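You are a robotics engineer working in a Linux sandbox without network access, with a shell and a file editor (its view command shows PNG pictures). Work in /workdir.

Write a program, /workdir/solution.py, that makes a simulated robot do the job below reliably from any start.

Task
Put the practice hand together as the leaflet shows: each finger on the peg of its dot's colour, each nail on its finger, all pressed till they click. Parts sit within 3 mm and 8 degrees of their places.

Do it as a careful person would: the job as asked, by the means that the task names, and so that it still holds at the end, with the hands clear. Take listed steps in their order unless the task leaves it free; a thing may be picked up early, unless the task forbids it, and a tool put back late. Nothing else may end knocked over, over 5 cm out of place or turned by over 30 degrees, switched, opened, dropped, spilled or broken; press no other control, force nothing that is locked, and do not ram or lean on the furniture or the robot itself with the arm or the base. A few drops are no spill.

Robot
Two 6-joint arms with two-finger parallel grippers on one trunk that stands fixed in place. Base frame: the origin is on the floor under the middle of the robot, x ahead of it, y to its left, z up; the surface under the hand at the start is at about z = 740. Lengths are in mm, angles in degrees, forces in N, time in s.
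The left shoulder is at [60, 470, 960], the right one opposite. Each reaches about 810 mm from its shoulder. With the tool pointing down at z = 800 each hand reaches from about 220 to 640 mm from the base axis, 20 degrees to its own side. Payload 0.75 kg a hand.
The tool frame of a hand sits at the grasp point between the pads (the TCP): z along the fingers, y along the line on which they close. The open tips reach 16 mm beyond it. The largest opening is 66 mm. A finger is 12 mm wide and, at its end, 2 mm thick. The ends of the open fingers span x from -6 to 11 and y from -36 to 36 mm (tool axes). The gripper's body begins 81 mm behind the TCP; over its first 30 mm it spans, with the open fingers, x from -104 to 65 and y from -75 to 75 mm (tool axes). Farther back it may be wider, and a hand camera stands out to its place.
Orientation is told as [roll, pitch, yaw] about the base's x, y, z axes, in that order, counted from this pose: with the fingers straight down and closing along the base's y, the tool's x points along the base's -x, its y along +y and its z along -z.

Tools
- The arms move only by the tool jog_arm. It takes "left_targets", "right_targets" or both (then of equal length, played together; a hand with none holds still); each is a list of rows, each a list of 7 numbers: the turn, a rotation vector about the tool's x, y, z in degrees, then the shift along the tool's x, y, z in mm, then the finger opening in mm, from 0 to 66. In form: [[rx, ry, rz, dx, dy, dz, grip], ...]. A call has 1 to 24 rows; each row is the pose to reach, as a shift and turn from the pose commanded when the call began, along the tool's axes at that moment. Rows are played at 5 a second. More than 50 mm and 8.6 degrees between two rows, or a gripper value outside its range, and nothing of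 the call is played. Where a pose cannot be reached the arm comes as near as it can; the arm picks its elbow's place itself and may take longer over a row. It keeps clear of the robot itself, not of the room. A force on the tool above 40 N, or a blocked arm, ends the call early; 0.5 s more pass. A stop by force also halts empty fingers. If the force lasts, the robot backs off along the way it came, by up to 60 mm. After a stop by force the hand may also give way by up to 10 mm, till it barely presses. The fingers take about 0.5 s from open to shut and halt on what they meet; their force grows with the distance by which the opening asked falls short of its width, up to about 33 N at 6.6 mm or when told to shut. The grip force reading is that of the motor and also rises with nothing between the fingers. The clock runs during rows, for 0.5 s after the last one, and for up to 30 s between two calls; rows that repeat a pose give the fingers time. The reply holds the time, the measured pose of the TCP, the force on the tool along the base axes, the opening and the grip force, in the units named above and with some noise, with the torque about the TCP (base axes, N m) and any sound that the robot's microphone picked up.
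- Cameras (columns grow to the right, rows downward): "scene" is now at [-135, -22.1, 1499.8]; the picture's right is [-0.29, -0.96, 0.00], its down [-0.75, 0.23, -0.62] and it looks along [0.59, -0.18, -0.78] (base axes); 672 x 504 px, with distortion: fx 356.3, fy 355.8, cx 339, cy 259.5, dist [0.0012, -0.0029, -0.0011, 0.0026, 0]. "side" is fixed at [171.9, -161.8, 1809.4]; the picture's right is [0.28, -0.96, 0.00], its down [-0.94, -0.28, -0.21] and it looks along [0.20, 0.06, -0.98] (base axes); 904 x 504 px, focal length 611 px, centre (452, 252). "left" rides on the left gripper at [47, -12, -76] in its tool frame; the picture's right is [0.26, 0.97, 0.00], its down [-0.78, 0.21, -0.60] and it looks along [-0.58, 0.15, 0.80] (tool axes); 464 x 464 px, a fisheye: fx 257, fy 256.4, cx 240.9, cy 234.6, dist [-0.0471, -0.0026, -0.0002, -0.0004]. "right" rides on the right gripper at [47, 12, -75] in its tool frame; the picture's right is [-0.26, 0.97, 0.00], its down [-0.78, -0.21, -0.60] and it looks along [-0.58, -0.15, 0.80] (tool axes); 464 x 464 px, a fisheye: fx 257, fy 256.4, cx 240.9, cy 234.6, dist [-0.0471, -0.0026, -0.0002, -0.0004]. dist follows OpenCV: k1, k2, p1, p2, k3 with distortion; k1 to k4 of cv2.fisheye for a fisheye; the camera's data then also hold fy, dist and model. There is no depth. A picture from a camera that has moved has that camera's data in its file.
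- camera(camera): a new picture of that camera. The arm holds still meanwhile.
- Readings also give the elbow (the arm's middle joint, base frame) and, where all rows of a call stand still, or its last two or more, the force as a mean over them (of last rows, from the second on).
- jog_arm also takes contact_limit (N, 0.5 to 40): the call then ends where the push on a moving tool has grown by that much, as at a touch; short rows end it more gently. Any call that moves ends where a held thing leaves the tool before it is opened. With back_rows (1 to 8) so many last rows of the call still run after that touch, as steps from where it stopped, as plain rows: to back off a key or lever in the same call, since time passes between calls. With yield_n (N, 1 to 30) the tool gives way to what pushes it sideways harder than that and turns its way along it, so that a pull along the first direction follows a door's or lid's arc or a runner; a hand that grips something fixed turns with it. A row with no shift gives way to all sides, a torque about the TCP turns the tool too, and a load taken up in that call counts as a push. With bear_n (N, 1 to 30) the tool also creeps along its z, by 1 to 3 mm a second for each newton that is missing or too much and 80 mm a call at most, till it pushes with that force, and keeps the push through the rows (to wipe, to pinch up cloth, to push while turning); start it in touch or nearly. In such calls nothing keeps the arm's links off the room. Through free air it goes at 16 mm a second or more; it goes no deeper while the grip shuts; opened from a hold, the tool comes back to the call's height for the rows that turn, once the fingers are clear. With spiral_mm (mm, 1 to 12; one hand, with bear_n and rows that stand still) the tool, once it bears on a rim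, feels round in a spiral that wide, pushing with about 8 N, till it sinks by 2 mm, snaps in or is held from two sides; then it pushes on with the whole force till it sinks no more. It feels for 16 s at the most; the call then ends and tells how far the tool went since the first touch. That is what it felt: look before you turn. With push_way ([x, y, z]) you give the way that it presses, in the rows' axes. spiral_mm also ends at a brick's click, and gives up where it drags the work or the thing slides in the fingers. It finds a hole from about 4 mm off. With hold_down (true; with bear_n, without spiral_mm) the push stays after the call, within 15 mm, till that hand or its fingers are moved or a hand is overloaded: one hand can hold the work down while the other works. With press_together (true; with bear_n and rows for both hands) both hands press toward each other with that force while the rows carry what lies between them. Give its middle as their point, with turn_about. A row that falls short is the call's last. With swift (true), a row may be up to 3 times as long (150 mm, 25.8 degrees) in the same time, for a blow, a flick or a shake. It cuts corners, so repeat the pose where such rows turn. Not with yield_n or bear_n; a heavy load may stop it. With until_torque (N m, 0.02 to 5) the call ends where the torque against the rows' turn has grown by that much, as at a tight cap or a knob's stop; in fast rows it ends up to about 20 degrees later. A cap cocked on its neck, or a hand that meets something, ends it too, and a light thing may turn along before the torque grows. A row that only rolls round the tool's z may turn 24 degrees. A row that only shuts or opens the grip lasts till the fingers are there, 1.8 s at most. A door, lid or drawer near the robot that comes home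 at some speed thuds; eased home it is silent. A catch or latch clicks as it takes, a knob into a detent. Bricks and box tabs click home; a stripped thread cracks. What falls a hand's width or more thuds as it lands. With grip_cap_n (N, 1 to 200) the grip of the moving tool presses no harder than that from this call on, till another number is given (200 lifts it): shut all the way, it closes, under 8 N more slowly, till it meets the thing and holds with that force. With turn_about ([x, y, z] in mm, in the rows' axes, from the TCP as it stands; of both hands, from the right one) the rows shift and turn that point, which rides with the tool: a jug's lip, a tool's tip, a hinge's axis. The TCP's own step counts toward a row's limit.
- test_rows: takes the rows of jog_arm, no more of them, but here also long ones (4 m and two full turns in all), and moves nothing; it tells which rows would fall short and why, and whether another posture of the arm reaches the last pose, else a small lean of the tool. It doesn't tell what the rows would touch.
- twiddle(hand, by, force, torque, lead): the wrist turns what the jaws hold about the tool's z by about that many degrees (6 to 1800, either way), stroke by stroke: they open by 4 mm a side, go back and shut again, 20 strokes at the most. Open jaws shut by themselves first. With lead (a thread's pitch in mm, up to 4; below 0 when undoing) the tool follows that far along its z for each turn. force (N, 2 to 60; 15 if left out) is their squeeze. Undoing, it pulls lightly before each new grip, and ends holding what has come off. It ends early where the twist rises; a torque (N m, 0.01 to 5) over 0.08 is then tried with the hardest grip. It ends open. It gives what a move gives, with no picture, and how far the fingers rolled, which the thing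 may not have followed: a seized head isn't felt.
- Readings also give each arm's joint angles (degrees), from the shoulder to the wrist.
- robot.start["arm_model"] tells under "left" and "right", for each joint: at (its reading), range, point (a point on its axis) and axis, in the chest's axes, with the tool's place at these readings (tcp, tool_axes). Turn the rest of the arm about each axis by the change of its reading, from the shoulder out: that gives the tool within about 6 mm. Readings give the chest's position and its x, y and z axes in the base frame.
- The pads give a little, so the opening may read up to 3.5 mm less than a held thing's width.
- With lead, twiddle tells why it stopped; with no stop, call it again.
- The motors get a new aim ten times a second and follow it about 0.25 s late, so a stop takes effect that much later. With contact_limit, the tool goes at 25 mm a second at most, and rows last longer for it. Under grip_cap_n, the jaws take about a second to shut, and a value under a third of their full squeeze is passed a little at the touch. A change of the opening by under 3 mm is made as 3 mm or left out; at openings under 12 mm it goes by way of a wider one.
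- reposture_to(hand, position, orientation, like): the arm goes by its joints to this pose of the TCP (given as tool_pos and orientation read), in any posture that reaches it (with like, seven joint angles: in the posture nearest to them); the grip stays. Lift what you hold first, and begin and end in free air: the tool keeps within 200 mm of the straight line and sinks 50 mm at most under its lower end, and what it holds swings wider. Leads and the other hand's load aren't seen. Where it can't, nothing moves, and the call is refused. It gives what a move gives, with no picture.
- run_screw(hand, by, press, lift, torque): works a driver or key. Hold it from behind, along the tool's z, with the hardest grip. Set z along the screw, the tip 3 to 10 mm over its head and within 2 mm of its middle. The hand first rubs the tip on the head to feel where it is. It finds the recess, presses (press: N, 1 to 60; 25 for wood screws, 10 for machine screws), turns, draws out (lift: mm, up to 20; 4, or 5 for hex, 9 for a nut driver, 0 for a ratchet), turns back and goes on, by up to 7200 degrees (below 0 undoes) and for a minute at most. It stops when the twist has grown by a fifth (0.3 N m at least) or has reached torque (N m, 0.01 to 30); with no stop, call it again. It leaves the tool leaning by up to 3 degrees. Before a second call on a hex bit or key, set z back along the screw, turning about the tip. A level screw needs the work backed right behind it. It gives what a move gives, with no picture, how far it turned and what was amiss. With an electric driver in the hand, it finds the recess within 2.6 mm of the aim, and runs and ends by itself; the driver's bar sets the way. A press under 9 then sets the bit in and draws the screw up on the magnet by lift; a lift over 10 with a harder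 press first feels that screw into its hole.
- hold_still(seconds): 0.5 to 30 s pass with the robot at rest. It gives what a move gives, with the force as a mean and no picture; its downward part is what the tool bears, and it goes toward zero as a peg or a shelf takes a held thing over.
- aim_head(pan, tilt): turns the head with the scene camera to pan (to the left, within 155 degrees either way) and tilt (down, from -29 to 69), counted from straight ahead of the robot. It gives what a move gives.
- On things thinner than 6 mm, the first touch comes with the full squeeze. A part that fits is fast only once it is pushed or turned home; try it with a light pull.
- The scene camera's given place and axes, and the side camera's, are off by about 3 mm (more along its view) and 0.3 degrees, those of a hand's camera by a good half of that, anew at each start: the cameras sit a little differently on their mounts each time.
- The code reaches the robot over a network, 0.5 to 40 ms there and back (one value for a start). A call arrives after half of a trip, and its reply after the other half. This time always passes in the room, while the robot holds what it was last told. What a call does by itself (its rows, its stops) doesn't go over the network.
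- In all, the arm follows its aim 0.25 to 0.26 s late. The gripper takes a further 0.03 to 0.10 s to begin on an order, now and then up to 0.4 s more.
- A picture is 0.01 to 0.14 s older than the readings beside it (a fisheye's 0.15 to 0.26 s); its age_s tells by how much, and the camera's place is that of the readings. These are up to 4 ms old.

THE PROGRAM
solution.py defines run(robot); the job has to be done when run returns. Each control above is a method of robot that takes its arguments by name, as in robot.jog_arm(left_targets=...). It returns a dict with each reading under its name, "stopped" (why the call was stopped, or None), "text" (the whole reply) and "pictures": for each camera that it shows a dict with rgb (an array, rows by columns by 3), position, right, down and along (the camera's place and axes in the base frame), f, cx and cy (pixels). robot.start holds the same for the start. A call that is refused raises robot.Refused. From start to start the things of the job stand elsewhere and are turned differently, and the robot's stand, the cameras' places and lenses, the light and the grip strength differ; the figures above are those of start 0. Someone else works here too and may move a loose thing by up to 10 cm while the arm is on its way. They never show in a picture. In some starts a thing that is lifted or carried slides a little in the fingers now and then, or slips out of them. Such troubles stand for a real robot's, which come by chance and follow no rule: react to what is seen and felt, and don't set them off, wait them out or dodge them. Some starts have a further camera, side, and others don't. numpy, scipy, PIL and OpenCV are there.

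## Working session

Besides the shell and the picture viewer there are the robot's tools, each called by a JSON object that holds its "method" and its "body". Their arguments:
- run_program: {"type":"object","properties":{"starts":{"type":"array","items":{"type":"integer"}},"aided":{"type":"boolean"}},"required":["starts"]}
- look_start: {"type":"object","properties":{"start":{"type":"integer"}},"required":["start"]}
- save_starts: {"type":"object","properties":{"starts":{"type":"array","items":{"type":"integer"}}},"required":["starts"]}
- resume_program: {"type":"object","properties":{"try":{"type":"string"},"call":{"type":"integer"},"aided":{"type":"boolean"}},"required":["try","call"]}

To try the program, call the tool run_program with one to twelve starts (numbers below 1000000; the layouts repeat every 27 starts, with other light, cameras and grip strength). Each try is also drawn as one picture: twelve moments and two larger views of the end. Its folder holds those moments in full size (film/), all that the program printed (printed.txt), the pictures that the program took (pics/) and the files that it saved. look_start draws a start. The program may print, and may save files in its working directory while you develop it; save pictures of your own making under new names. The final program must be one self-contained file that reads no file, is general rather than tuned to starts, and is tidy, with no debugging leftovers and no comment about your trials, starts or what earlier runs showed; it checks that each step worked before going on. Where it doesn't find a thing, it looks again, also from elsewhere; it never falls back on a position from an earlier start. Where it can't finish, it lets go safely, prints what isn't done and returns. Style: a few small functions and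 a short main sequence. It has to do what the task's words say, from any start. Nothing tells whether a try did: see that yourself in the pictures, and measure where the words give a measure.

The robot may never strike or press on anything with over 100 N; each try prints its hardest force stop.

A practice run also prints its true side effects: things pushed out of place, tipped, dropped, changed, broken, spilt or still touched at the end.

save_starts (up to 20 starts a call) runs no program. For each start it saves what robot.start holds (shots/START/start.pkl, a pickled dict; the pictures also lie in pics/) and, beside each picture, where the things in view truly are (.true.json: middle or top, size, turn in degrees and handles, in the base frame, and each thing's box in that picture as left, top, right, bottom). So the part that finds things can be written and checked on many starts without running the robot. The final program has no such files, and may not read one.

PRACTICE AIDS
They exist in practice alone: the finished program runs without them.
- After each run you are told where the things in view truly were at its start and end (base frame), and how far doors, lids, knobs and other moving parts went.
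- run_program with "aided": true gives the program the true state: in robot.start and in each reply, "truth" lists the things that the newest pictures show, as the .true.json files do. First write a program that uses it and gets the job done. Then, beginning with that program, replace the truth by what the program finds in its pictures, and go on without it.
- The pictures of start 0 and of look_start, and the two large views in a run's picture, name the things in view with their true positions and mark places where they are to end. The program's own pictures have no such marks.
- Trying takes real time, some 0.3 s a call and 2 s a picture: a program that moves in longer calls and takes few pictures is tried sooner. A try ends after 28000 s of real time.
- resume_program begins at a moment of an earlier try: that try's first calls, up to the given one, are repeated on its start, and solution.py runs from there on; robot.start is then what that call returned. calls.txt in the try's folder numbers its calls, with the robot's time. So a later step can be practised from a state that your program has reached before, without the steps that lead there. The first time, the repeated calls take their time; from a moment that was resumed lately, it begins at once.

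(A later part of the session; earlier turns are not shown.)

{"method": "resume_program", "body": {"try": "031_start1002", "call": 564, "aided": true}}

```text
start 1002: the program ran to its end; ended at 1058 s after 29 calls; force stops 0; side effects: trainer ring nail is still touched; picture: runs/032_start1002/film.png
truly, at the start (base frame, mm): practice thumb middle [520.0, -171.0, 748.0], turned -174.0 degrees; red false nail middle [495.0, -725.0, 768.0], turned -27.0 degrees; practice index finger middle [579.0, 145.0, 748.0], turned 145.0 degrees; pink false nail middle [484.0, -607.0, 768.0], turned -65.0 degrees; practice middle finger middle [356.0, 58.0, 748.0], turned -153.0 degrees; white false nail middle [491.0, -687.0, 768.0], turned -81.0 degrees; practice ring finger middle [403.0, -65.0, 748.0], turned 79.0 degrees; purple false nail middle [498.0, -765.0, 768.0], turned -97.0 degrees; practice little finger middle [559.0, -51.0, 748.0], turned 120.0 degrees; teal false nail middle [488.0, -646.0, 768.0], turned -113.0 degrees; practice hand base middle [470.0, -350.0, 766.0], turned -90.0 degrees
truly, at the end (base frame, mm): practice thumb middle [486.0, -270.0, 762.0], turned -90.0 degrees; red false nail middle [472.0, -247.0, 764.0], turned -89.0 degrees; practice index finger middle [419.0, -314.0, 762.0], turned -90.0 degrees; pink false nail middle [387.0, -302.0, 764.0], turned -89.0 degrees; practice middle finger middle [406.0, -345.0, 762.0], turned -92.0 degrees; white false nail middle [366.0, -340.0, 764.0], turned -91.0 degrees; practice ring finger middle [412.0, -379.0, 762.0], turned -90.0 degrees; purple false nail middle [376.0, -386.0, 767.0], turned -91.0 degrees; practice little finger middle [431.0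, -407.0, 762.0], turned -90.0 degrees; teal false nail middle [405.0, -421.0, 764.0], turned -90.0 degrees; practice hand base middle [470.0, -350.0, 766.0], turned -90.0 degrees; nail holder middle [493.0, -684.0, 755.0], turned -85.0 degrees; practice hand leaflet middle [772.0, -462.0, 873.0], turned -101.0 degrees
```

```bash
cd /workdir && wc -l *.py && cat a_geo.py b_see.py
```

```text
   210 a_geo.py
   162 b_see.py
    52 ba.py
   208 c_arm.py
    36 cam.py
    56 d_find.py
   109 dev.py
   148 e_bench.py
   359 f_job.py
   108 fit.py
    32 kin.py
    30 lib0.py
   114 model.py
     8 off.py
     6 ov.py
    14 sheet.py
     8 sl.py
  1257 solution.py
     8 st.py
    19 t1.py
    46 t10.py
    28 t2.py
    14 t3.py
    23 t4.py
    18 t5.py
    24 t6.py
    33 t7.py
    10 t8.py
    35 t9.py
     9 vis.py
    79 x1.py
    56 x2.py
    14 x3.py
    39 x4.py
     9 x5.py
    13 x6.py
    60 x7.py
    11 x8.py
    41 x9.py
    15 y1.py
     8 y2.py
    22 y3.py
     5 y4.py
    19 z1.py
     5 z2.py
     7 zoom.py
  3587 total
"""Put the practice hand together: five fingers on their pegs, then five nails.

Poses are 4 x 4 matrices, lengths mm, angles degrees. Things are found by
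fitting their outlines to the hand cameras' pictures.
"""
import itertools

import cv2
import numpy as np
from numpy.linalg import inv, norm
from scipy.optimize import least_squares
from scipy.spatial.transform import Rotation

TABLE = 740.0
PLATE = 14.0
PAD_X, TIP_Z = 3.3, 16.3
DOWN = np.diag([-1.0, 1.0, -1.0, 1.0])


class Trouble(Exception):
    """A step did not work."""


# ---------------------------------------------------------------- geometry

def twist(x=0, y=0, z=0, rx=0, ry=0, rz=0):
    pose = np.eye(4)
    pose[:3, :3] = cv2.Rodrigues(np.radians([rx, ry, rz]))[0]
    pose[:3, 3] = x, y, z
    return pose


def untwist(pose):
    return np.r_[pose[:3, 3], Rotation.from_matrix(pose[:3, :3]).as_rotvec(degrees=True)]


def place(pose, points):
    return np.asarray(points, float) @ pose[:3, :3].T + pose[:3, 3]


def frame(axes, origin):
    pose = np.eye(4)
    u, _, v = np.linalg.svd(np.array(axes, float).T)
    pose[:3, :3], pose[:3, 3] = u @ v, origin
    return pose


def level(pose):
    return twist(*pose[:3, 3], rz=heading(pose))


def unit(v):
    return v / np.maximum(norm(v, axis=-1, keepdims=True), 1e-12)


def heading(pose):
    return np.degrees(np.arctan2(pose[1, 0], pose[0, 0]))


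def wrap(angle):
    return (angle + 180) % 360 - 180


# ------------------------------------------------------------------ shapes

GREY, SKIN = np.ones(3) / 3, np.array([1, 0, -1.0])

# each of red, green and blue over their mean
COLOURS = {"white": (1.03, 1, .97), "yellow": (1.55, 1.22, .22), "green": (.62, 1.53, .85), "blue": (.5, .85, 1.65),
           "orange": (1.85, .82, .33), "pink": (1.36, .72, .91), "red": (1.93, .47, .59), "teal": (.33, 1.3, 1.36),
           "purple": (1, .6, 1.4), "skin": (1.3, .95, .74), "shade": (1.51, .92, .57)}
# length, half widths (root, nail bed, tip), seat on the plate (x, y, turn), peg colour, dot colour, its contrast
FINGERS = {
    "thumb": (63.0, (10.37, 9.46, 9.08), (31.0, 54.85, -58.4), GREY, "white", (-.7, 0, 1)),
    "index": (76.8, (9.07, 8.16, 7.67), (-16.33, 24.3, -20.2), (.5, .5, -1), "yellow", (0, .7, -1)),
    "middle": (88.7, (9.11, 8.22, 7.69), (-21.18, 1.7, -3.8), (-.7, 1, -.3), "green", (-1, .6, 0)),
    "ring": (81.9, (8.84, 8.0, 7.47), (-19.42, -21.4, 11.9), (-1, 0, 1), "blue", (-1, 0, .7)),
    "little": (66.8, (7.94, 7.25, 6.57), (-11.57, -43.05, 28.1), (1, -.4, -.6), "orange", (.7, -.6, -.6)),
}
# its finger, half width, contrast
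NAILS = {
    "white": ("middle", 8.0, (-1, .8, 2)),
    "pink": ("index", 8.0, (.4, -1.4, 1)),
    "red": ("thumb", 9.27, (1, -.7, -.5)),
    "teal": ("little", 6.76, (-1, .5, .5)),
    "purple": ("ring", 7.56, (.2, -1.3, 1.1)),
}
ROOT_TO_PEG, TIP_TO_SLOT, BED, TAB = 14.45, 12.1, 11.57, 6.8
DOT, NAIL_TOP = (-10.6, 0, 17.0), (-6, 0, 4)


class Piece:
    """A convex body. Its edge is sought where `colour` falls off; it hides pieces of no higher layer."""

    def __init__(self, corners, colour=None, layer=1.0):
        self.corners = np.vstack(corners).astype(float)
        self.colour = None if colour is None else np.array(colour, np.float32)
        self.layer = layer

    def moved(self, pose, lift=0):
        return Piece([place(pose, self.corners)], self.colour, self.layer + lift)


def at_height(outline, z):
    return np.c_[outline, np.full(len(outline), z)]


def across(x, section):
    return np.c_[np.zeros(len(section)) + x, section]


def oblong(a, b, z, radius=0):
    t = np.linspace(0, np.pi / 2, 6 if radius else 1)
    corner = np.c_[a - radius + radius * np.cos(t), b - radius + radius * np.sin(t)]
    return at_height(np.vstack([corner * s for s in itertools.product((1, -1), repeat=2)]), z)


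def oval(a, b, power=2):
    t = np.arange(32) * np.pi / 16
    circle = np.c_[np.cos(t), np.sin(t)]
    return np.sign(circle) * np.abs(circle) ** (2 / power) * (a, b)


def seat_on_base(name):
    if name in NAILS:
        return seat_on_base(NAILS[name][0]) @ seat_on_finger(name)
    x, y, turn = FINGERS[name][2]
    return twist(x, y, .9, rz=turn)


def seat_on_finger(name):
    return twist(TIP_TO_SLOT - FINGERS[NAILS[name][0]][0] - .45, 0, BED + .2)


def base_shape():
    """Origin: the middle of the plate's top; x towards the wrist."""
    palm = []
    for x, y, z, a, b, skew, bow in [
            (-19.2, -6.5, 7.8, 39.1, 5.1, 1.1, 9.8), (-9.8, -8.7, 8.0, 42.1, 13.5, 2.5, 2.6),
            (-7.8, -8.9, 8.1, 42.4, 17.2, 2.6, 3.6), (16.0, -8.2, 8.9, 44.7, 19.7, -1.0, -2.1),
            (40.4, -8.1, 10.1, 43.8, 21.1, 0.0, -4.9), (67.1, -6.7, 12.0, 39.5, 21.2, -1.5, -2.5),
            (91.1, -4.1, 14.1, 28.1, 20.4, 1.0, -0.3)]:
        u, v = oval(1, b, 3.36).T
        palm.append(np.c_[x - skew * u + bow * u * u, y + a * u, np.maximum(z + v, 0)])
    wrist = oval(29.0, 19.2, 2.62) + (-4.2, 17.5)
    stump = [place(twist(x, y, z, rz=turn), across(0, oval(a, b, 3.53))) for x, y, z, a, b, turn in
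             [(32.9, 53.5, 8.8, 10.5, 8.3, -58), (52.7, 19.3, 13.8, 21.9, 11.2, -46.3)]]
    pegs = [Piece([oblong(10.43, 2.42, -.9), oblong(10.43, 2.42, 7)], FINGERS[name][3])
            .moved(seat_on_base(name) @ twist(-ROOT_TO_PEG)) for name in FINGERS]
    return moved([Piece([oblong(125, 125, 0, 17.8), oblong(125, 125, -12, 17.8)], -GREY, 0),
                  Piece(palm, SKIN), Piece(stump, SKIN), Piece([across(75, wrist), across(116, wrist)], SKIN),
                  Piece([across(116, wrist * 1.04), across(124, wrist * 1.04)])], np.diag([.991] * 3 + [1])) + pegs


def finger_shape(name):
    """Origin: under the root; the tip lies towards -x."""
    length, (root, bed, tip), *_, dot = FINGERS[name]
    t = np.linspace(-np.pi / 2, np.pi / 2, 13)

    def ring(x, a, height, inset=0):
        return across(x, oval(a - inset, height / 2 - inset, 3.36) + (0, height / 2))

    def plan(k, z):
        end = np.c_[-length + tip * (.954 - (k - .046) * np.cos(t)), tip * k * np.sin(t)]
        return at_height(np.vstack([end, [(22 - length, bed * k), (22 - length, -bed * k)]]), z)

    return [Piece([ring(0, root, 17.68, 1.2), ring(-1.5, root, 17.68), ring(19.5 - length, bed, 15.1)], SKIN),
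            Piece([plan(.6, 0), plan(.9, 1.5), plan(1, 5), plan(1, BED - 1.44), plan(.915, BED)], SKIN),
            Piece([at_height(oval(4.07, 4.07), 0) + DOT], dot, 1.5),
            Piece([oblong(3.62, 1.73, BED) + (TIP_TO_SLOT - length, 0, 0)], -GREY, 1.5)]


def nail_shape(name):
    """Origin: on the underside at the tab; x towards the finger's root."""
    _, half, colour = NAILS[name]
    shell = []
    for x, w, h in [(-19.2, .145, 2.19), (-18.4, .352, 3.35), (-16.1, .627, 4.19), (-11.6, .889, 4.17),
                    (-5.7, .997, 4.07), (.35, 1, 3.95), (5.35, .888, 3.48), (7.3, .676, 3.23), (8.1, .455, 1.96)]:
        shell += [across(x, oval(w * half, h - 1.54, 1.86)[:17] + (0, 1.54)), [(x, w * half, 0), (x, -w * half, 0)]]
    return [Piece(shell, colour)]


def jaw_shape(width, colour=None):
    """Both jaws, in the tool frame."""
    jaw = np.array([(-1.8, 0, 16.3), (8.4, .1, 16.3), (0, 2, 16.3), (8, 2.6, 16.3), (16.7, 10.3, -19),
                    (17.8, 23.8, -32.8), (-26.9, 7.1, -52.6), (1.4, 50.6, -60.7), (29.2, 23.1, -48.9),
                    (16.3, 44.6, -49.3), (-12.4, 8.4, -76.9), (1.6, 30.7, -77.1), (16.1, 38.4, -64.5),
                    (15.9, 10.4, -33.1)]) + (0, width / 2, 0)
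    return [Piece([part * (1, side, 1)], colour, 9) for side in (1, -1) for part in (jaw[:8], jaw[6:])]


def moved(shape, pose, lift=0):
    return [piece.moved(pose, lift) for piece in shape]


def holder_shape(rack):
    """The strip with its posts and the nails that are on them. Origin: on the middle post."""
    shape = [Piece([oblong(23.7, 104.6, -18.8)], GREY, 0), Piece([oblong(3, 110, -19) - (24, 0, 0)], None, 0)]
    for name, post in zip(rack, POSTS):
        top = nail_shape(name) if name else [Piece([oblong(3.6, 1.7, 0)], -GREY)]
        shape += moved([Piece([oblong(6, 4, -19), oblong(6, 4, 0)], None, .5)] + top, post)
    return shape


BASE = base_shape()
SHAPES = {**{name: finger_shape(name) for name in FINGERS}, **{name: nail_shape(name) for name in NAILS}}
SEATS = {name: seat_on_base(name) for name in SHAPES}
POSTS = [twist(y=y) for y in range(-80, 81, 40)]


# ------------------------------------------------------------------ seeing

def rim(points):
    """The points of a convex body that make up its outline, in order."""
    rays = unit(points)
    axis = unit(rays.mean(0))
    for _ in range(20):
        widest = rays[(rays @ axis).argmin()]
        if widest @ axis > .1:
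            break
        axis = unit(axis + .2 * widest)
    side = unit(np.cross(axis, (.3, .5, .1)))
    flat = points @ np.array([side, np.cross(axis, side)]).T / np.maximum(points @ axis, 1e-3)[:, None]
    return points[cv2.convexHull(flat.astype(np.float32), returnPoints=False)[:, 0]]


def cone(outline):
    """Inward normals of the planes through the camera and an outline's sides."""
    normals = unit(np.cross(outline, np.roll(outline, -1, 0)))
    return normals * np.sign((normals @ outline.mean(0)).sum())


class View:
    """A picture, the pose of its camera, and what is known to stand in its way."""

    def __init__(self, picture):
        self.pose = frame([picture[k] for k in ("right", "down", "along")], picture["position"])
        self.focal = np.array([picture["f"], picture.get("fy", picture["f"])])
        self.centre = np.array([picture["cx"], picture["cy"]])
        self.dist = np.array(picture.get("dist", np.zeros(5)), float)
        self.fisheye = picture.get("model") == "fisheye"
        self.hiding = []
        image = picture["rgb"].astype(np.float32)
        image *= 135 / max(30, np.percentile(image[::4, ::4].mean(2), 88))
        some = image[::4, ::4].reshape(-1, 3)
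        light = some.mean(1)
        grey = some[(light > 45) & (light < 220) & (np.ptp(some, axis=1) < .25 * light)]
        self.image = image / np.median(grey / grey.mean(1, keepdims=True), 0) if len(grey) > 50 else image

    def project(self, points):
        """Pixels of points given in the camera's frame."""
        k = self.dist
        if self.fisheye:
            r = norm(points[..., :2], axis=-1, keepdims=True) + 1e-12
            t = np.arctan2(r, points[..., 2:])
            flat = points[..., :2] / r * t * np.polyval([*k[3::-1], 1], t * t)
        else:
            flat = points[..., :2] / points[..., 2:]
            r = (flat * flat).sum(-1, keepdims=True)
            flat = flat * (np.polyval([k[4], k[1], k[0], 1], r) + 2 * flat @ k[[3, 2], None]) + r * k[[3, 2]]
        return flat * self.focal + self.centre

    def pixels(self, points):
        return self.project(place(inv(self.pose), points))

    def look_up(self, pixels, image=None):
        image = self.image if image is None else image
        return cv2.remap(image, pixels.astype(np.float32), None, cv2.INTER_LINEAR)

    def colours(self, point):
        """How far the colour at a point is from each of those that are known."""
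        rgb = np.median(self.look_up(self.pixels(point + at_height(oval(1.5, 1.5), 0))[None])[0], 0) + 1
        return {name: norm(rgb / rgb.mean() - colour) for name, colour in COLOURS.items()}

    def shows(self, colour, point):
        """Whether a point is in plain view and has this colour."""
        camera, distances = inv(self.pose), self.colours(point)
        hidden = any((cone(rim(piece.corners)) @ place(camera, point)).min() > 0 for piece in moved(self.hiding, camera))
        return not hidden and min(distances, key=distances.get) == colour

    def in_sight(self, points, pixels):
        size = self.image.shape[1::-1]
        ahead = unit(points)[..., 2] > (.5 if self.fisheye else .1)
        return ahead & (pixels > 4).all(-1) & (pixels < np.subtract(size, 5)).all(-1)

    def outline(self, shape, pose, gap=3.0):
        """Unhidden points on a shape's outline: own coordinates, pixels, outward normals, colours."""
        camera = inv(self.pose)
        pieces = moved(shape, camera @ pose) + moved(self.hiding, camera)
        rims = [rim(piece.corners) for piece in pieces]
        cones = [cone(corners) for corners in rims]
        found = [(np.zeros((0, 3)), np.zeros((0, 2)), np.zeros((0, 2)), np.zeros((0, 3)))]
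        for k, piece in enumerate(shape):
            if piece.colour is None:
                continue
            a, b = rims[k], np.roll(rims[k], -1, 0)
            arcs = np.arccos(np.clip((unit(a) * unit(b)).sum(1), -1, 1))
            ends = np.cumsum(arcs)
            count = max(8, int(ends[-1] * self.focal[0] / gap))
            along = (np.arange(count) + .5) * ends[-1] / count
            side = np.searchsorted(ends, along)
            left = ends[side] - along
            near_a = np.sin(left) / norm(a[side], axis=1)
            near_b = np.sin(arcs[side] - left) / norm(b[side], axis=1)
            points = a[side] + (near_b / (near_a + near_b))[:, None] * (b - a)[side]
            rays, inward = unit(points), cones[k][side]
            pixels = self.project(points)
            normals = unit(self.project(rays + 1e-3 * np.cross(inward, rays)) - pixels)[:, ::-1] * (1, -1)
            normals *= np.sign(((self.project(rays - 1e-3 * inward) - pixels) * normals).sum(1))[:, None]
            seen = self.in_sight(points, pixels)
            for m, other in enumerate(pieces):
                if m != k and other.layer >= piece.layer:
                    seen &= (rays @ cones[m].T).min(1) < -(4 if other.layer > 8 else 2) / self.focal[0]
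            found.append((place(inv(camera @ pose), points[seen]), pixels[seen], normals[seen],
                          np.tile(piece.colour, (seen.sum(), 1))))
        return [np.vstack(column) for column in zip(*found)]

    def edges(self, pixels, normals, colours, reach):
        """How far out along each normal the nearest clear edge lies, and whether there is one."""
        steps = np.arange(-reach - 1, reach + 1.01, .5)
        line = pixels[:, None] + steps[:, None] * normals[:, None]
        sideways = normals[:, None, ::-1] * (-1, 1)
        value = (sum(self.look_up(line + k * sideways) for k in (-1, 0, 1)) * colours[:, None]).sum(2) / 3
        fall, steps = (value[:, :-4] + value[:, 1:-3] - value[:, 3:-1] - value[:, 4:]) / 3, steps[2:-2]
        rows = np.arange(len(fall))
        best = np.clip((fall * np.exp(-.5 * (steps / reach) ** 2)).argmax(1), 1, len(steps) - 2)
        for _ in range(2):
            best = np.clip(best + fall[rows[:, None], best[:, None] + (-1, 0, 1)].argmax(1) - 1, 1, len(steps) - 2)
        before, peak, after = (fall[rows, best + k] for k in (-1, 0, 1))
        finer = np.clip(.5 * (before - after) / np.minimum(before - 2 * peak + after, -1e-6), -1, 1)
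        return steps[best] + .5 * finer, (peak >= np.maximum(before, after)) & (peak > 5)

    def fit(self, shape, guess, doubt, reaches=(6, 4, 3, 2, 2)):
        """The pose that lays a shape's outline on the picture, and the share of the outline that agrees."""
        pose, camera, firmness = guess, inv(self.pose), np.diag(1 / np.square(doubt))
        nudges = [twist(*row) for row in np.eye(6) * .01]
        for reach in reaches:
            points, pixels, normals, colours = self.outline(shape, pose)
            if len(points) < 12:
                return guess, 0.0
            offsets, clear = self.edges(pixels, normals, colours, reach)

            def misses(trial):
                return (((self.project(place(camera @ trial, points)) - pixels) * normals).sum(1) - offsets)[clear]

            for round_ in range(4):
                miss = misses(pose)
                slope = np.array([misses(pose @ nudge) - miss for nudge in nudges]) / .01
                weighted = slope / (1 + (miss / max(.4, reach / (3 + 2 * round_))) ** 2)
                pull = weighted @ miss + firmness @ untwist(inv(guess) @ pose)
                pose = pose @ twist(*-np.linalg.solve(weighted @ slope.T + firmness, pull))
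        return pose, (np.abs(misses(pose)) < 1).sum() / len(points)

    def search(self, shape, guess, span, turns=(0,), step=1.5):
        """The best of a grid of level poses round a guess."""
        grid = np.arange(-span, span + .1, step)
        shifts = at_height(np.array(list(itertools.product(grid, grid))), 0)
        soft = cv2.GaussianBlur(self.image, (0, 0), 1.5)
        middle = np.vstack([piece.corners for piece in shape]).mean(0)
        best = (-np.inf, guess)
        for turn in turns:
            pose = guess @ twist(*middle, rz=turn) @ twist(*-middle)
            points, _, normals, colours = self.outline(shape, pose, 7)
            if len(points):
                pixels = self.pixels(place(pose, points + shifts[:, None]))
                fall = self.look_up(pixels - 2.5 * normals, soft) - self.look_up(pixels + 2.5 * normals, soft)
                score = np.clip((fall * colours).sum(2), -10, 25).sum(1) / (len(points) + 10)
                if score.max() > best[0]:
                    best = score.max(), pose @ twist(*shifts[score.argmax()])
        return best[1]
```

```bash
cd /workdir && cat c_arm.py d_find.py
```

```text
# ------------------------------------------------------------------ moving

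class Link:
    """The robot's controls. It counts the parts heard to click in, less those heard to come loose."""

    def __init__(self, robot):
        self.robot, self.start, self.clicks = robot, robot.start, 0

    def call(self, control, **arguments):
        try:
            reply = getattr(self.robot, control)(**arguments)
        except self.robot.Refused as refusal:
            raise Trouble("refused: %s" % refusal)
        sounds = " ".join(line for line in reply["text"].splitlines() if line.startswith("heard"))
        self.clicks += sounds.count("snap") - sounds.count("pop")
        return reply

    def picture(self, camera):
        return View(self.call("camera", camera=camera)["pictures"][camera])


class Arm:
    """One arm: its kinematics, the errors of its joint readings and the slack of its joints."""

    JOINTS = [0, 1, 3, 4, 5, 6]
    STIFFNESS = np.array([260, 260, 315, 85, 85, 85]) * 1000 * np.radians(1) ** 2

    def __init__(self, link, name):
        self.link, self.name = link, name
        start, model = link.start, link.start["arm_model"][name]
        chest = frame(start["chest axes"], start["chest position"])
        self.zero = np.array(model["at"])[self.JOINTS]
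        self.limits = np.array(model["range"])[self.JOINTS].T
        self.points = place(chest, model["point"])[self.JOINTS]
        self.axes = unit(np.array(model["axis"])[self.JOINTS] @ chest[:3, :3].T)
        self.home = chest @ frame(model["tool_axes"], model["tcp"])
        self.shoulder = self.points[1]
        self.read(start)
        self.aim, self.grip = self.q, 66.0
        self.mount = inv(self.forward(self.q)) @ View(start["pictures"][name]).pose
        self.offset, self.lead = np.zeros(6), np.array([0, -.5, 0, 0, 0, 0])
        self.slack = np.array([.1, .85, .25, .2, .1, .1])
        self.hold, self.calibrated = None, False

    def forward(self, q, slopes=False):
        pose, points, axes = np.eye(4), [], []
        for point, axis, angle in zip(self.points, self.axes, q - self.zero):
            points.append(place(pose, point))
            axes.append(pose[:3, :3] @ axis)
            turn = twist(*point, *axis * angle)
            turn[:3, 3] = place(turn, -point)
            pose = pose @ turn
        pose = pose @ self.home
        if slopes:
            return pose, np.c_[np.radians(np.cross(axes, pose[:3, 3] - points)), axes].T
        return pose

    def solve(self, goal, q=None):
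        """Joint angles for a pose; without a first guess, those of the elbow-up posture."""
        if q is None:
            wrist = place(goal, (0, 0, -200)) - self.shoulder
            bearing = np.degrees(np.arctan2(wrist[1], wrist[0])) * self.axes[0, 2]
            q = np.array([bearing, 20, 80, 0, 80, wrap(bearing - heading(goal @ DOWN) * self.axes[0, 2])])
        scale = np.array([1, 1, 1, 3.5, 3.5, 3.5])
        for _ in range(40):
            pose, slope = self.forward(q, True)
            error = np.r_[goal[:3, 3] - pose[:3, 3], untwist(goal @ inv(pose))[3:]] * scale
            if norm(error) < 1e-3:
                break
            slope = slope * scale[:, None]
            step = np.linalg.solve(slope.T @ slope + 1e-3 * np.eye(6), slope.T @ error)
            q = q + step * min(1, 20 / np.abs(step).max())
        return q

    def read(self, reply):
        self.reply = reply
        pose = twist(*reply[self.name + "_tool_pos"])
        pose[:3, :3] = Rotation.from_euler("xyz", reply[self.name + "_orientation"], degrees=True).as_matrix()
        self.q = self.solve(pose @ DOWN, np.array(reply[self.name + "_joint angles"])[self.JOINTS])
        self.width = reply[self.name + "_gripper_width"]
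        self.force = np.array(reply[self.name + "_force"])

    @property
    def pose(self):
        return self.forward(self.q + self.offset)

    def play(self, aims, rest=1):
        """Send the motors through these joint angles, the tool going straight from one to the next."""
        path, last = [], self.aim
        for aim in aims:
            a, b = self.forward(last)[:3, 3], self.forward(aim)[:3, 3]
            turn = max(norm(self.forward(q, True)[1][3:] @ (aim - last)) for q in np.linspace(last, aim, 3))
            count = int(max(norm(b - a) / 46, turn / 8)) + 1
            for share in np.arange(1, count + 1) / count:
                path.append(self.forward(last + (aim - last) * share))
                path[-1][:3, 3] = a + (b - a) * share
            last = aim
        path += path[-1:] * rest
        for first in range(0, len(path), 24):
            poses, origin = path[first:first + 24], inv(self.forward(self.aim))
            if not self.jog([np.roll(untwist(origin @ pose), 3) for pose in poses]):
                return False
            self.aim = self.solve(poses[-1], self.q)
        return True

    def jog(self, rows, **options):
        """Play rows; whether they ran to their end."""
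        targets = [[*map(float, row), float(self.grip)] for row in rows]
        self.read(self.link.call("jog_arm", **{self.name + "_targets": targets}, **options))
        if self.reply["stopped"]:
            self.aim = self.q
        if self.hold is not None and self.width < 9:
            self.hold = None
            raise Trouble("the part slipped out of the jaws")
        return not self.reply["stopped"]

    def stretch(self, pose):
        return norm(place(pose, (0, 0, -200)) - self.shoulder)

    def reaches(self, pose, stretch=585):
        """Whether a pose lies comfortably inside the arm's range."""
        if not 200 < self.stretch(pose) < stretch:
            return False
        q = self.solve(pose)
        return (norm(untwist(inv(pose) @ self.forward(q))) < .1 and q[4] > 20 and abs(q[3]) < 70
                and (np.abs(q - self.limits) > (5, 3, 5, 10, 10, 15)).all() and (q == q.clip(*self.limits)).all())

    def drawn_in(self, pose):
        """A pose, brought nearer to the shoulder if it is out of reach."""
        out = place(pose, (0, 0, -200)) - self.shoulder
        excess = max(0, norm(out[:2]) - np.sqrt(585 ** 2 - out[2] ** 2))
        return twist(*-unit(out[:2]) * excess) @ pose

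    def joints_for(self, goal):
        near = norm(untwist(inv(self.pose) @ goal)[3:]) < 20 and norm(self.pose[:3, 3] - goal[:3, 3]) < 100
        q = self.solve(goal, self.q + self.offset if near else None)
        if norm(untwist(inv(goal) @ self.forward(q))) > .1 or q[2] < 8:
            raise Trouble("a pose is out of reach")
        return q - self.offset

    def move(self, goal, pace=99.0, last=1.0, via=(), touching=False):
        """Go straight to a pose, taking up the joints' slack first; pace and last step in degrees a row."""
        stations = [self.q] + [self.joints_for(pose) for pose in via]
        start, q = stations[-1], self.joints_for(goal)
        way = np.clip((q - start) / .1, -1, 1)
        lead = self.lead + way * self.slack
        aims = [station + self.lead for station in stations[1:] for _ in range(2)]
        aims += list(np.linspace(self.aim, start + lead, 4 if pace < 2 else 2)[1:])
        total = left = np.abs(q - start).max() + 1e-6
        while left > 0:
            left = max(0, left - min(pace, max(last, .45 * left)))
            aims.append(q + lead - (q - start) * left / total)
        if not self.play(aims):
            raise Trouble("the %s arm met something" % self.name)
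        short = np.clip(q - self.q, -.6, .6) * (np.abs(q - start) > .1) * (not touching)
        self.lead = np.clip(self.lead + .35 * short, -2, 2)
        self.slack = np.clip(self.slack + .2 * way * short, .05, (.4, 1.5, .7, .4, .4, .4))

    def creep(self, goal, within=.5, point=(0, 0, TIP_Z)):
        """Move slowly, again and again, till a point of the tool is where it should be."""
        for _ in range(5):
            miss = place(self.pose, point) - place(goal, point)
            if norm(miss * (1, 1, .6)) < within and norm(untwist(inv(goal) @ self.pose)[3:]) < 1:
                break
            self.move(goal, .6, .12)

    def bearing(self, force):
        """The turn of each motor's aim that adds a force along the base axes."""
        return self.forward(self.q, True)[1][:3].T @ force / self.STIFFNESS

    def press(self, forces):
        """Push straight down, harder and harder, till something clicks."""
        start, clicks = self.aim, self.link.clicks
        for force in forces:
            steady = self.play([start + self.bearing((0, 0, less - force)) for less in (3, 0)], 2)
            if self.link.clicks > clicks or not steady:
                break
        self.play([self.q + self.lead])

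    def feel(self):
        """Bear down lightly and feel round for a hole."""
        if self.jog(np.zeros((3, 6)), bear_n=7, spiral_mm=3):
            self.relax()

    def relax(self):
        """Aim the motors at where the arm is."""
        pose = self.forward(self.q + self.lead) @ DOWN
        turn = Rotation.from_matrix(pose[:3, :3]).as_euler("xyz", degrees=True)
        aim = self.q + self.lead
        self.read(self.link.call("reposture_to", hand=self.name, position=pose[:3, 3].tolist(),
                                 orientation=turn.tolist(), like=list(self.reply[self.name + "_joint angles"])))
        self.aim = aim

    def rise(self, height):
        self.move(twist(z=height) @ self.pose, .6, .2, touching=True)

    def open(self, width):
        self.grip = width
        if not self.jog(np.zeros((4, 6))):
            raise Trouble("the jaws met something")

    def look(self):
        view = self.link.picture(self.name)
        view.pose = self.pose @ self.mount
        view.hiding = moved(jaw_shape(self.width), self.pose)
        return view


# ----------------------------------------------------------------- finding

STEP = 2.0
GRID = np.stack(np.meshgrid(np.arange(180, 860, STEP), np.arange(-900, 480, STEP), indexing="ij"), -1)


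def flatten(view):
    """A picture laid flat on the table."""
    points = place(inv(view.pose), np.dstack([GRID, np.full(GRID.shape[:2], TABLE + 9)]))
    pixels = view.project(points)
    return view.look_up(pixels) * view.in_sight(points, pixels)[..., None]


def patches(mask):
    mask = cv2.morphologyEx(mask.astype(np.uint8), cv2.MORPH_CLOSE, np.ones((3, 3)))
    rims = cv2.findContours(mask, cv2.RETR_EXTERNAL, cv2.CHAIN_APPROX_NONE)[0]
    return [GRID[c[:, 0, 1], c[:, 0, 0]].astype(np.float32) for c in rims if len(c) > 12]


def skin_patches(flat):
    """The pose of the middle, and the length, of each patch of skin that is a finger's size."""
    red, green, blue = flat.transpose(2, 0, 1)
    found = []
    for patch in patches((red - blue > .22 * flat.mean(2) + 6) & (green > blue)):
        middle, (a, b), turn = cv2.minAreaRect(patch)
        if 22 < max(a, b) < 115 and 9 < min(a, b) < 42:
            found.append((twist(*middle, TABLE, rz=turn + 90 * (b > a)), max(a, b)))
    return found


def rectangle(light, depth, width):
    """Where a map best steps up into a rectangle on all four sides: the step, and the pose."""
    best = (-np.inf, None)
    a, b = round(depth / STEP / 2), round(width / STEP / 2)
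    for turn in range(-60, 61, 3):
        warp = cv2.getRotationMatrix2D(np.array(light.shape[::-1]) / 2, -turn, 1) + [[0, 0, 0], [0, 0, 150]]
        turned = cv2.warpAffine(light, warp, (light.shape[1], light.shape[0] + 300), borderMode=cv2.BORDER_REPLICATE)
        bands = (cv2.blur(turned, (2 * b - 5, 3)), a, 0), (cv2.blur(turned, (3, 2 * a - 5)), b, 1)
        steps = np.min([np.roll(band, side * (half - 3), axis) - np.roll(band, side * (half + 3), axis)
                        for band, half, axis in bands for side in (1, -1)], 0)
        _, step, _, cell = cv2.minMaxLoc(steps)
        if step > best[0]:
            cell = cv2.invertAffineTransform(warp) @ (*cell, 1)
            best = step, twist(*GRID[0, 0] + cell[::-1] * STEP, TABLE, rz=turn)
    return best


def leaflet_foot(light):
    """The middle of the standing leaflet's front edge; x points behind it."""
    for patch in sorted(patches((light > 1.3) & (GRID[..., 0] > 450)), key=cv2.contourArea)[::-1]:
        left, right = (patch[(patch @ (-1.5, side)).argmax()] for side in (1, -1))
        if 350 < norm(left - right) < 480:
            return twist(*(left + right) / 2, TABLE, rz=np.degrees(np.arctan2(*(left - right) * (-1, 1))))
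    return None
```

```bash
cd /workdir && cat e_bench.py
```

```text
# --------------------------------------------------------------- the bench

CRUISE = TABLE + 85
PLATFORM = (twist(0, 0, 700), (188, 700, 139))
GRIPPER = np.array([(x, side * y, z) for side in (1, -1) for x, y, z in
                    [(-104, 45, -85), (-40, 75, -85), (40, 75, -85), (65, 45, -85), (60, 24, -66), (-104, 45, -150)]])


class Bench:
    """The two arms, and what is known of the things on the table."""

    def __init__(self, robot):
        self.link = Link(robot)
        self.right, self.left = Arm(self.link, "right"), Arm(self.link, "left")
        self.base = self.holder = self.rack = self.leaflet = None
        self.loose, self.last_seen, self.mounted = [], {}, {}
        for arm in (self.right, self.left):
            view = arm.look()
            view.hiding = []
            tool, share = view.fit(jaw_shape(arm.width, -GREY), arm.pose, (2, 2, 2, .1, .1, .1), (14, 10, 6, 3, 2))
            if share > .5:
                arm.mount = inv(tool) @ view.pose

    def survey(self):
        """Find everything roughly with the head's camera, the arms out of its way."""
        self.park(self.left)
        self.park(self.right)
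        for pan, tilt in ((-15, 52), (-30, 46), (0, 58), (-22, 54)):
            self.link.call("aim_head", pan=pan, tilt=tilt)
            view = self.link.picture("scene")
            flat = flatten(view)
            flat /= np.median(flat[30:210, 200:550].mean(2))
            self.leaflet = leaflet_foot(flat.mean(2))
            flat[self.depth_behind_leaflet(GRID) > 0] = 1
            contrast, strip = rectangle(np.clip(2 * flat.max(2) - flat.min(2), .6, 1.6), 52, 210)
            plate = rectangle(-np.clip(flat.mean(2), .4, .9), 250, 250)[1]
            base, share = view.fit(self.hand(), plate @ twist(z=PLATE), (6, 6, .1, .1, .1, 3), (3, 2, 2))
            if share > .6 and contrast > .12:
                self.base, self.holder, self.loose = level(base), strip @ twist(z=29), skin_patches(flat * 100)
                return
        raise Trouble("the hand's base or the nail holder is not to be seen")

    def depth_behind_leaflet(self, points):
        if self.leaflet is None:
            return np.full(points.shape[:-1], -np.inf)
        local = (points[..., :2] - self.leaflet[:2, 3]) @ self.leaflet[:2, :2]
        return np.where(np.abs(local[..., 1]) < 300 + local[..., 0].clip(0), local[..., 0], -np.inf)

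    def hand(self):
        """The shape of the base with the parts that are on it by now."""
        return BASE + [piece for name, pose in self.mounted.items()
                       for piece in moved(SHAPES[name], pose, 1 + (name in NAILS))]

    def seat(self, name):
        """Where a part belongs; a nail's place follows its finger, which has some play on its peg."""
        if name in FINGERS:
            return self.base @ SEATS[name]
        finger = NAILS[name][0]
        return self.base @ self.mounted.get(finger, SEATS[finger]) @ seat_on_finger(name)

    def free(self, points, but=None, margin=0):
        """Whether these points keep out of everything but the finger that lies at a given pose."""
        boxes = [PLATFORM, (self.holder, (32, 112, 29)),
                 (self.base @ twist(z=-6), (130, 130, 10)), (self.base @ twist(50, 8), (82, 70, 46))]
        boxes += [(self.base @ SEATS[name] @ twist(-FINGERS[name][0] / 2), (50, 14, 26))
                  for name in self.mounted if name in FINGERS]
        boxes += [(middle, (length / 2 + 4, 15, 22)) for middle, length in self.loose
                  if but is None or norm(middle[:2, 3] - but[:2, 3]) > 30]
        if self.leaflet is not None:
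            boxes.append((self.leaflet @ twist(ry=20) @ twist(90, 0, 130), (104, 226, 170)))
        return points[:, 2].min() > TABLE and not any(
            (np.abs(place(inv(pose), points)) < np.add(half, (margin, margin, 0))).all(1).any() for pose, half in boxes)

    def fits(self, tool, opening, but=None, margin=0):
        """Whether the gripper has room at a pose."""
        points = np.vstack([piece.corners for piece in jaw_shape(opening)] + [GRIPPER])
        body = place(tool, GRIPPER)
        return body[:, 2].min() > TABLE + 10 and self.free(place(tool, points), but, margin)

    def aloft(self, arm, pose):
        """A pose near this one where the hand has room to turn, whatever it holds."""
        pose = twist(z=max(0, CRUISE - pose[2, 3])) @ pose
        if pose[2, 3] < 900:
            pose[0, 3] = max(pose[0, 3], 262)
        depth = self.depth_behind_leaflet(pose[:3, 3])
        if depth > -80:
            pose[:3, 3] -= self.leaflet[:3, 0] * (depth + 80)
        return arm.drawn_in(pose)

    def travel(self, arm, goal):
        ends = [(pose, self.aloft(arm, pose)) for pose in (arm.pose, goal)]
        arm.move(goal, last=2, via=[above for pose, above in ends if norm(above - pose) > 3])

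    def park(self, arm):
        spot = twist(230, arm.shoulder[1] * 1.55, 1040) @ DOWN
        if norm(arm.pose[:3, 3] - spot[:3, 3]) > 40:
            self.travel(arm, spot)

    def use(self, arm):
        """Get an arm ready for work, the other one out of its way."""
        self.park(self.left if arm is self.right else self.right)
        if not arm.calibrated:
            self.calibrate(arm)
        return arm

    def lookout(self, arm, target, height=120, swing=0, back=80):
        """A pose in reach from which the hand camera sees a point on the table."""
        spot = target[:2] - twist(rz=swing)[:2, :2] @ unit(target[:2] - arm.shoulder[:2]) * back
        spot = self.aloft(arm, twist(*spot, TABLE + height) @ DOWN)[:3, 3]
        return twist(*spot, rz=np.degrees(np.arctan2(*(target[:2] - spot[:2])[::-1]))) @ DOWN

    def look_round(self, spots):
        """Close views of the table: at these spots first, then all over it."""
        for spot in [*spots, *itertools.product((250, 410, 570), range(250, -700, -160))]:
            arm = self.use(self.right if norm(spot - self.right.shoulder[:2]) < 680 else self.left)
            arm.grip = 66
            self.travel(arm, self.lookout(arm, spot))
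            yield spot, arm.look()

    def calibrate(self, arm):
        """Find the errors of an arm's joint readings by looking at the base from several sides."""
        seen, prior = [], np.r_[np.zeros(6), self.base[:2, 3], heading(self.base)]

        def base_of(x):
            return twist(*x[6:8], TABLE + PLATE, rz=x[8])

        def misfit(x):
            misses = [untwist(inv(base_of(x)) @ arm.forward(q + x[:6]) @ arm.mount @ base) for q, base in seen]
            return np.r_[(x - prior) / (1, 1, 1, 4, 4, 4, 4, 4, 1), np.ravel(misses / np.repeat([.5, .15], 3))]

        x = prior
        for height, swing, lean in ((130, -25, twist()), (90, 15, twist(rz=15)), (90, -80, twist(rz=-15)),
                                    (90, -25, twist(ry=12))):
            self.travel(arm, arm.drawn_in(self.lookout(arm, self.base[:3, 3], height, swing, 65) @ lean))
            view = arm.look()
            guess = view.search(self.hand(), base_of(x), 12 if seen else 39, (-8, -4, 0, 4, 8), 3)
            found, share = view.fit(self.hand(), guess, (10, 10, 10, 4, 4, 6), (14, 10, 8, 5, 3, 2, 2))
            if share < .65:
                raise Trouble("the base is not where it was")
            seen.append((arm.q, inv(view.pose) @ found))
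            best = least_squares(misfit, x, loss="soft_l1")
            x = best.x
            arm.offset = x[:6]
        if np.abs(best.fun[9:]).max() > 8:
            raise Trouble("the views of the base do not agree")
        arm.calibrated, self.base = True, base_of(x)
```

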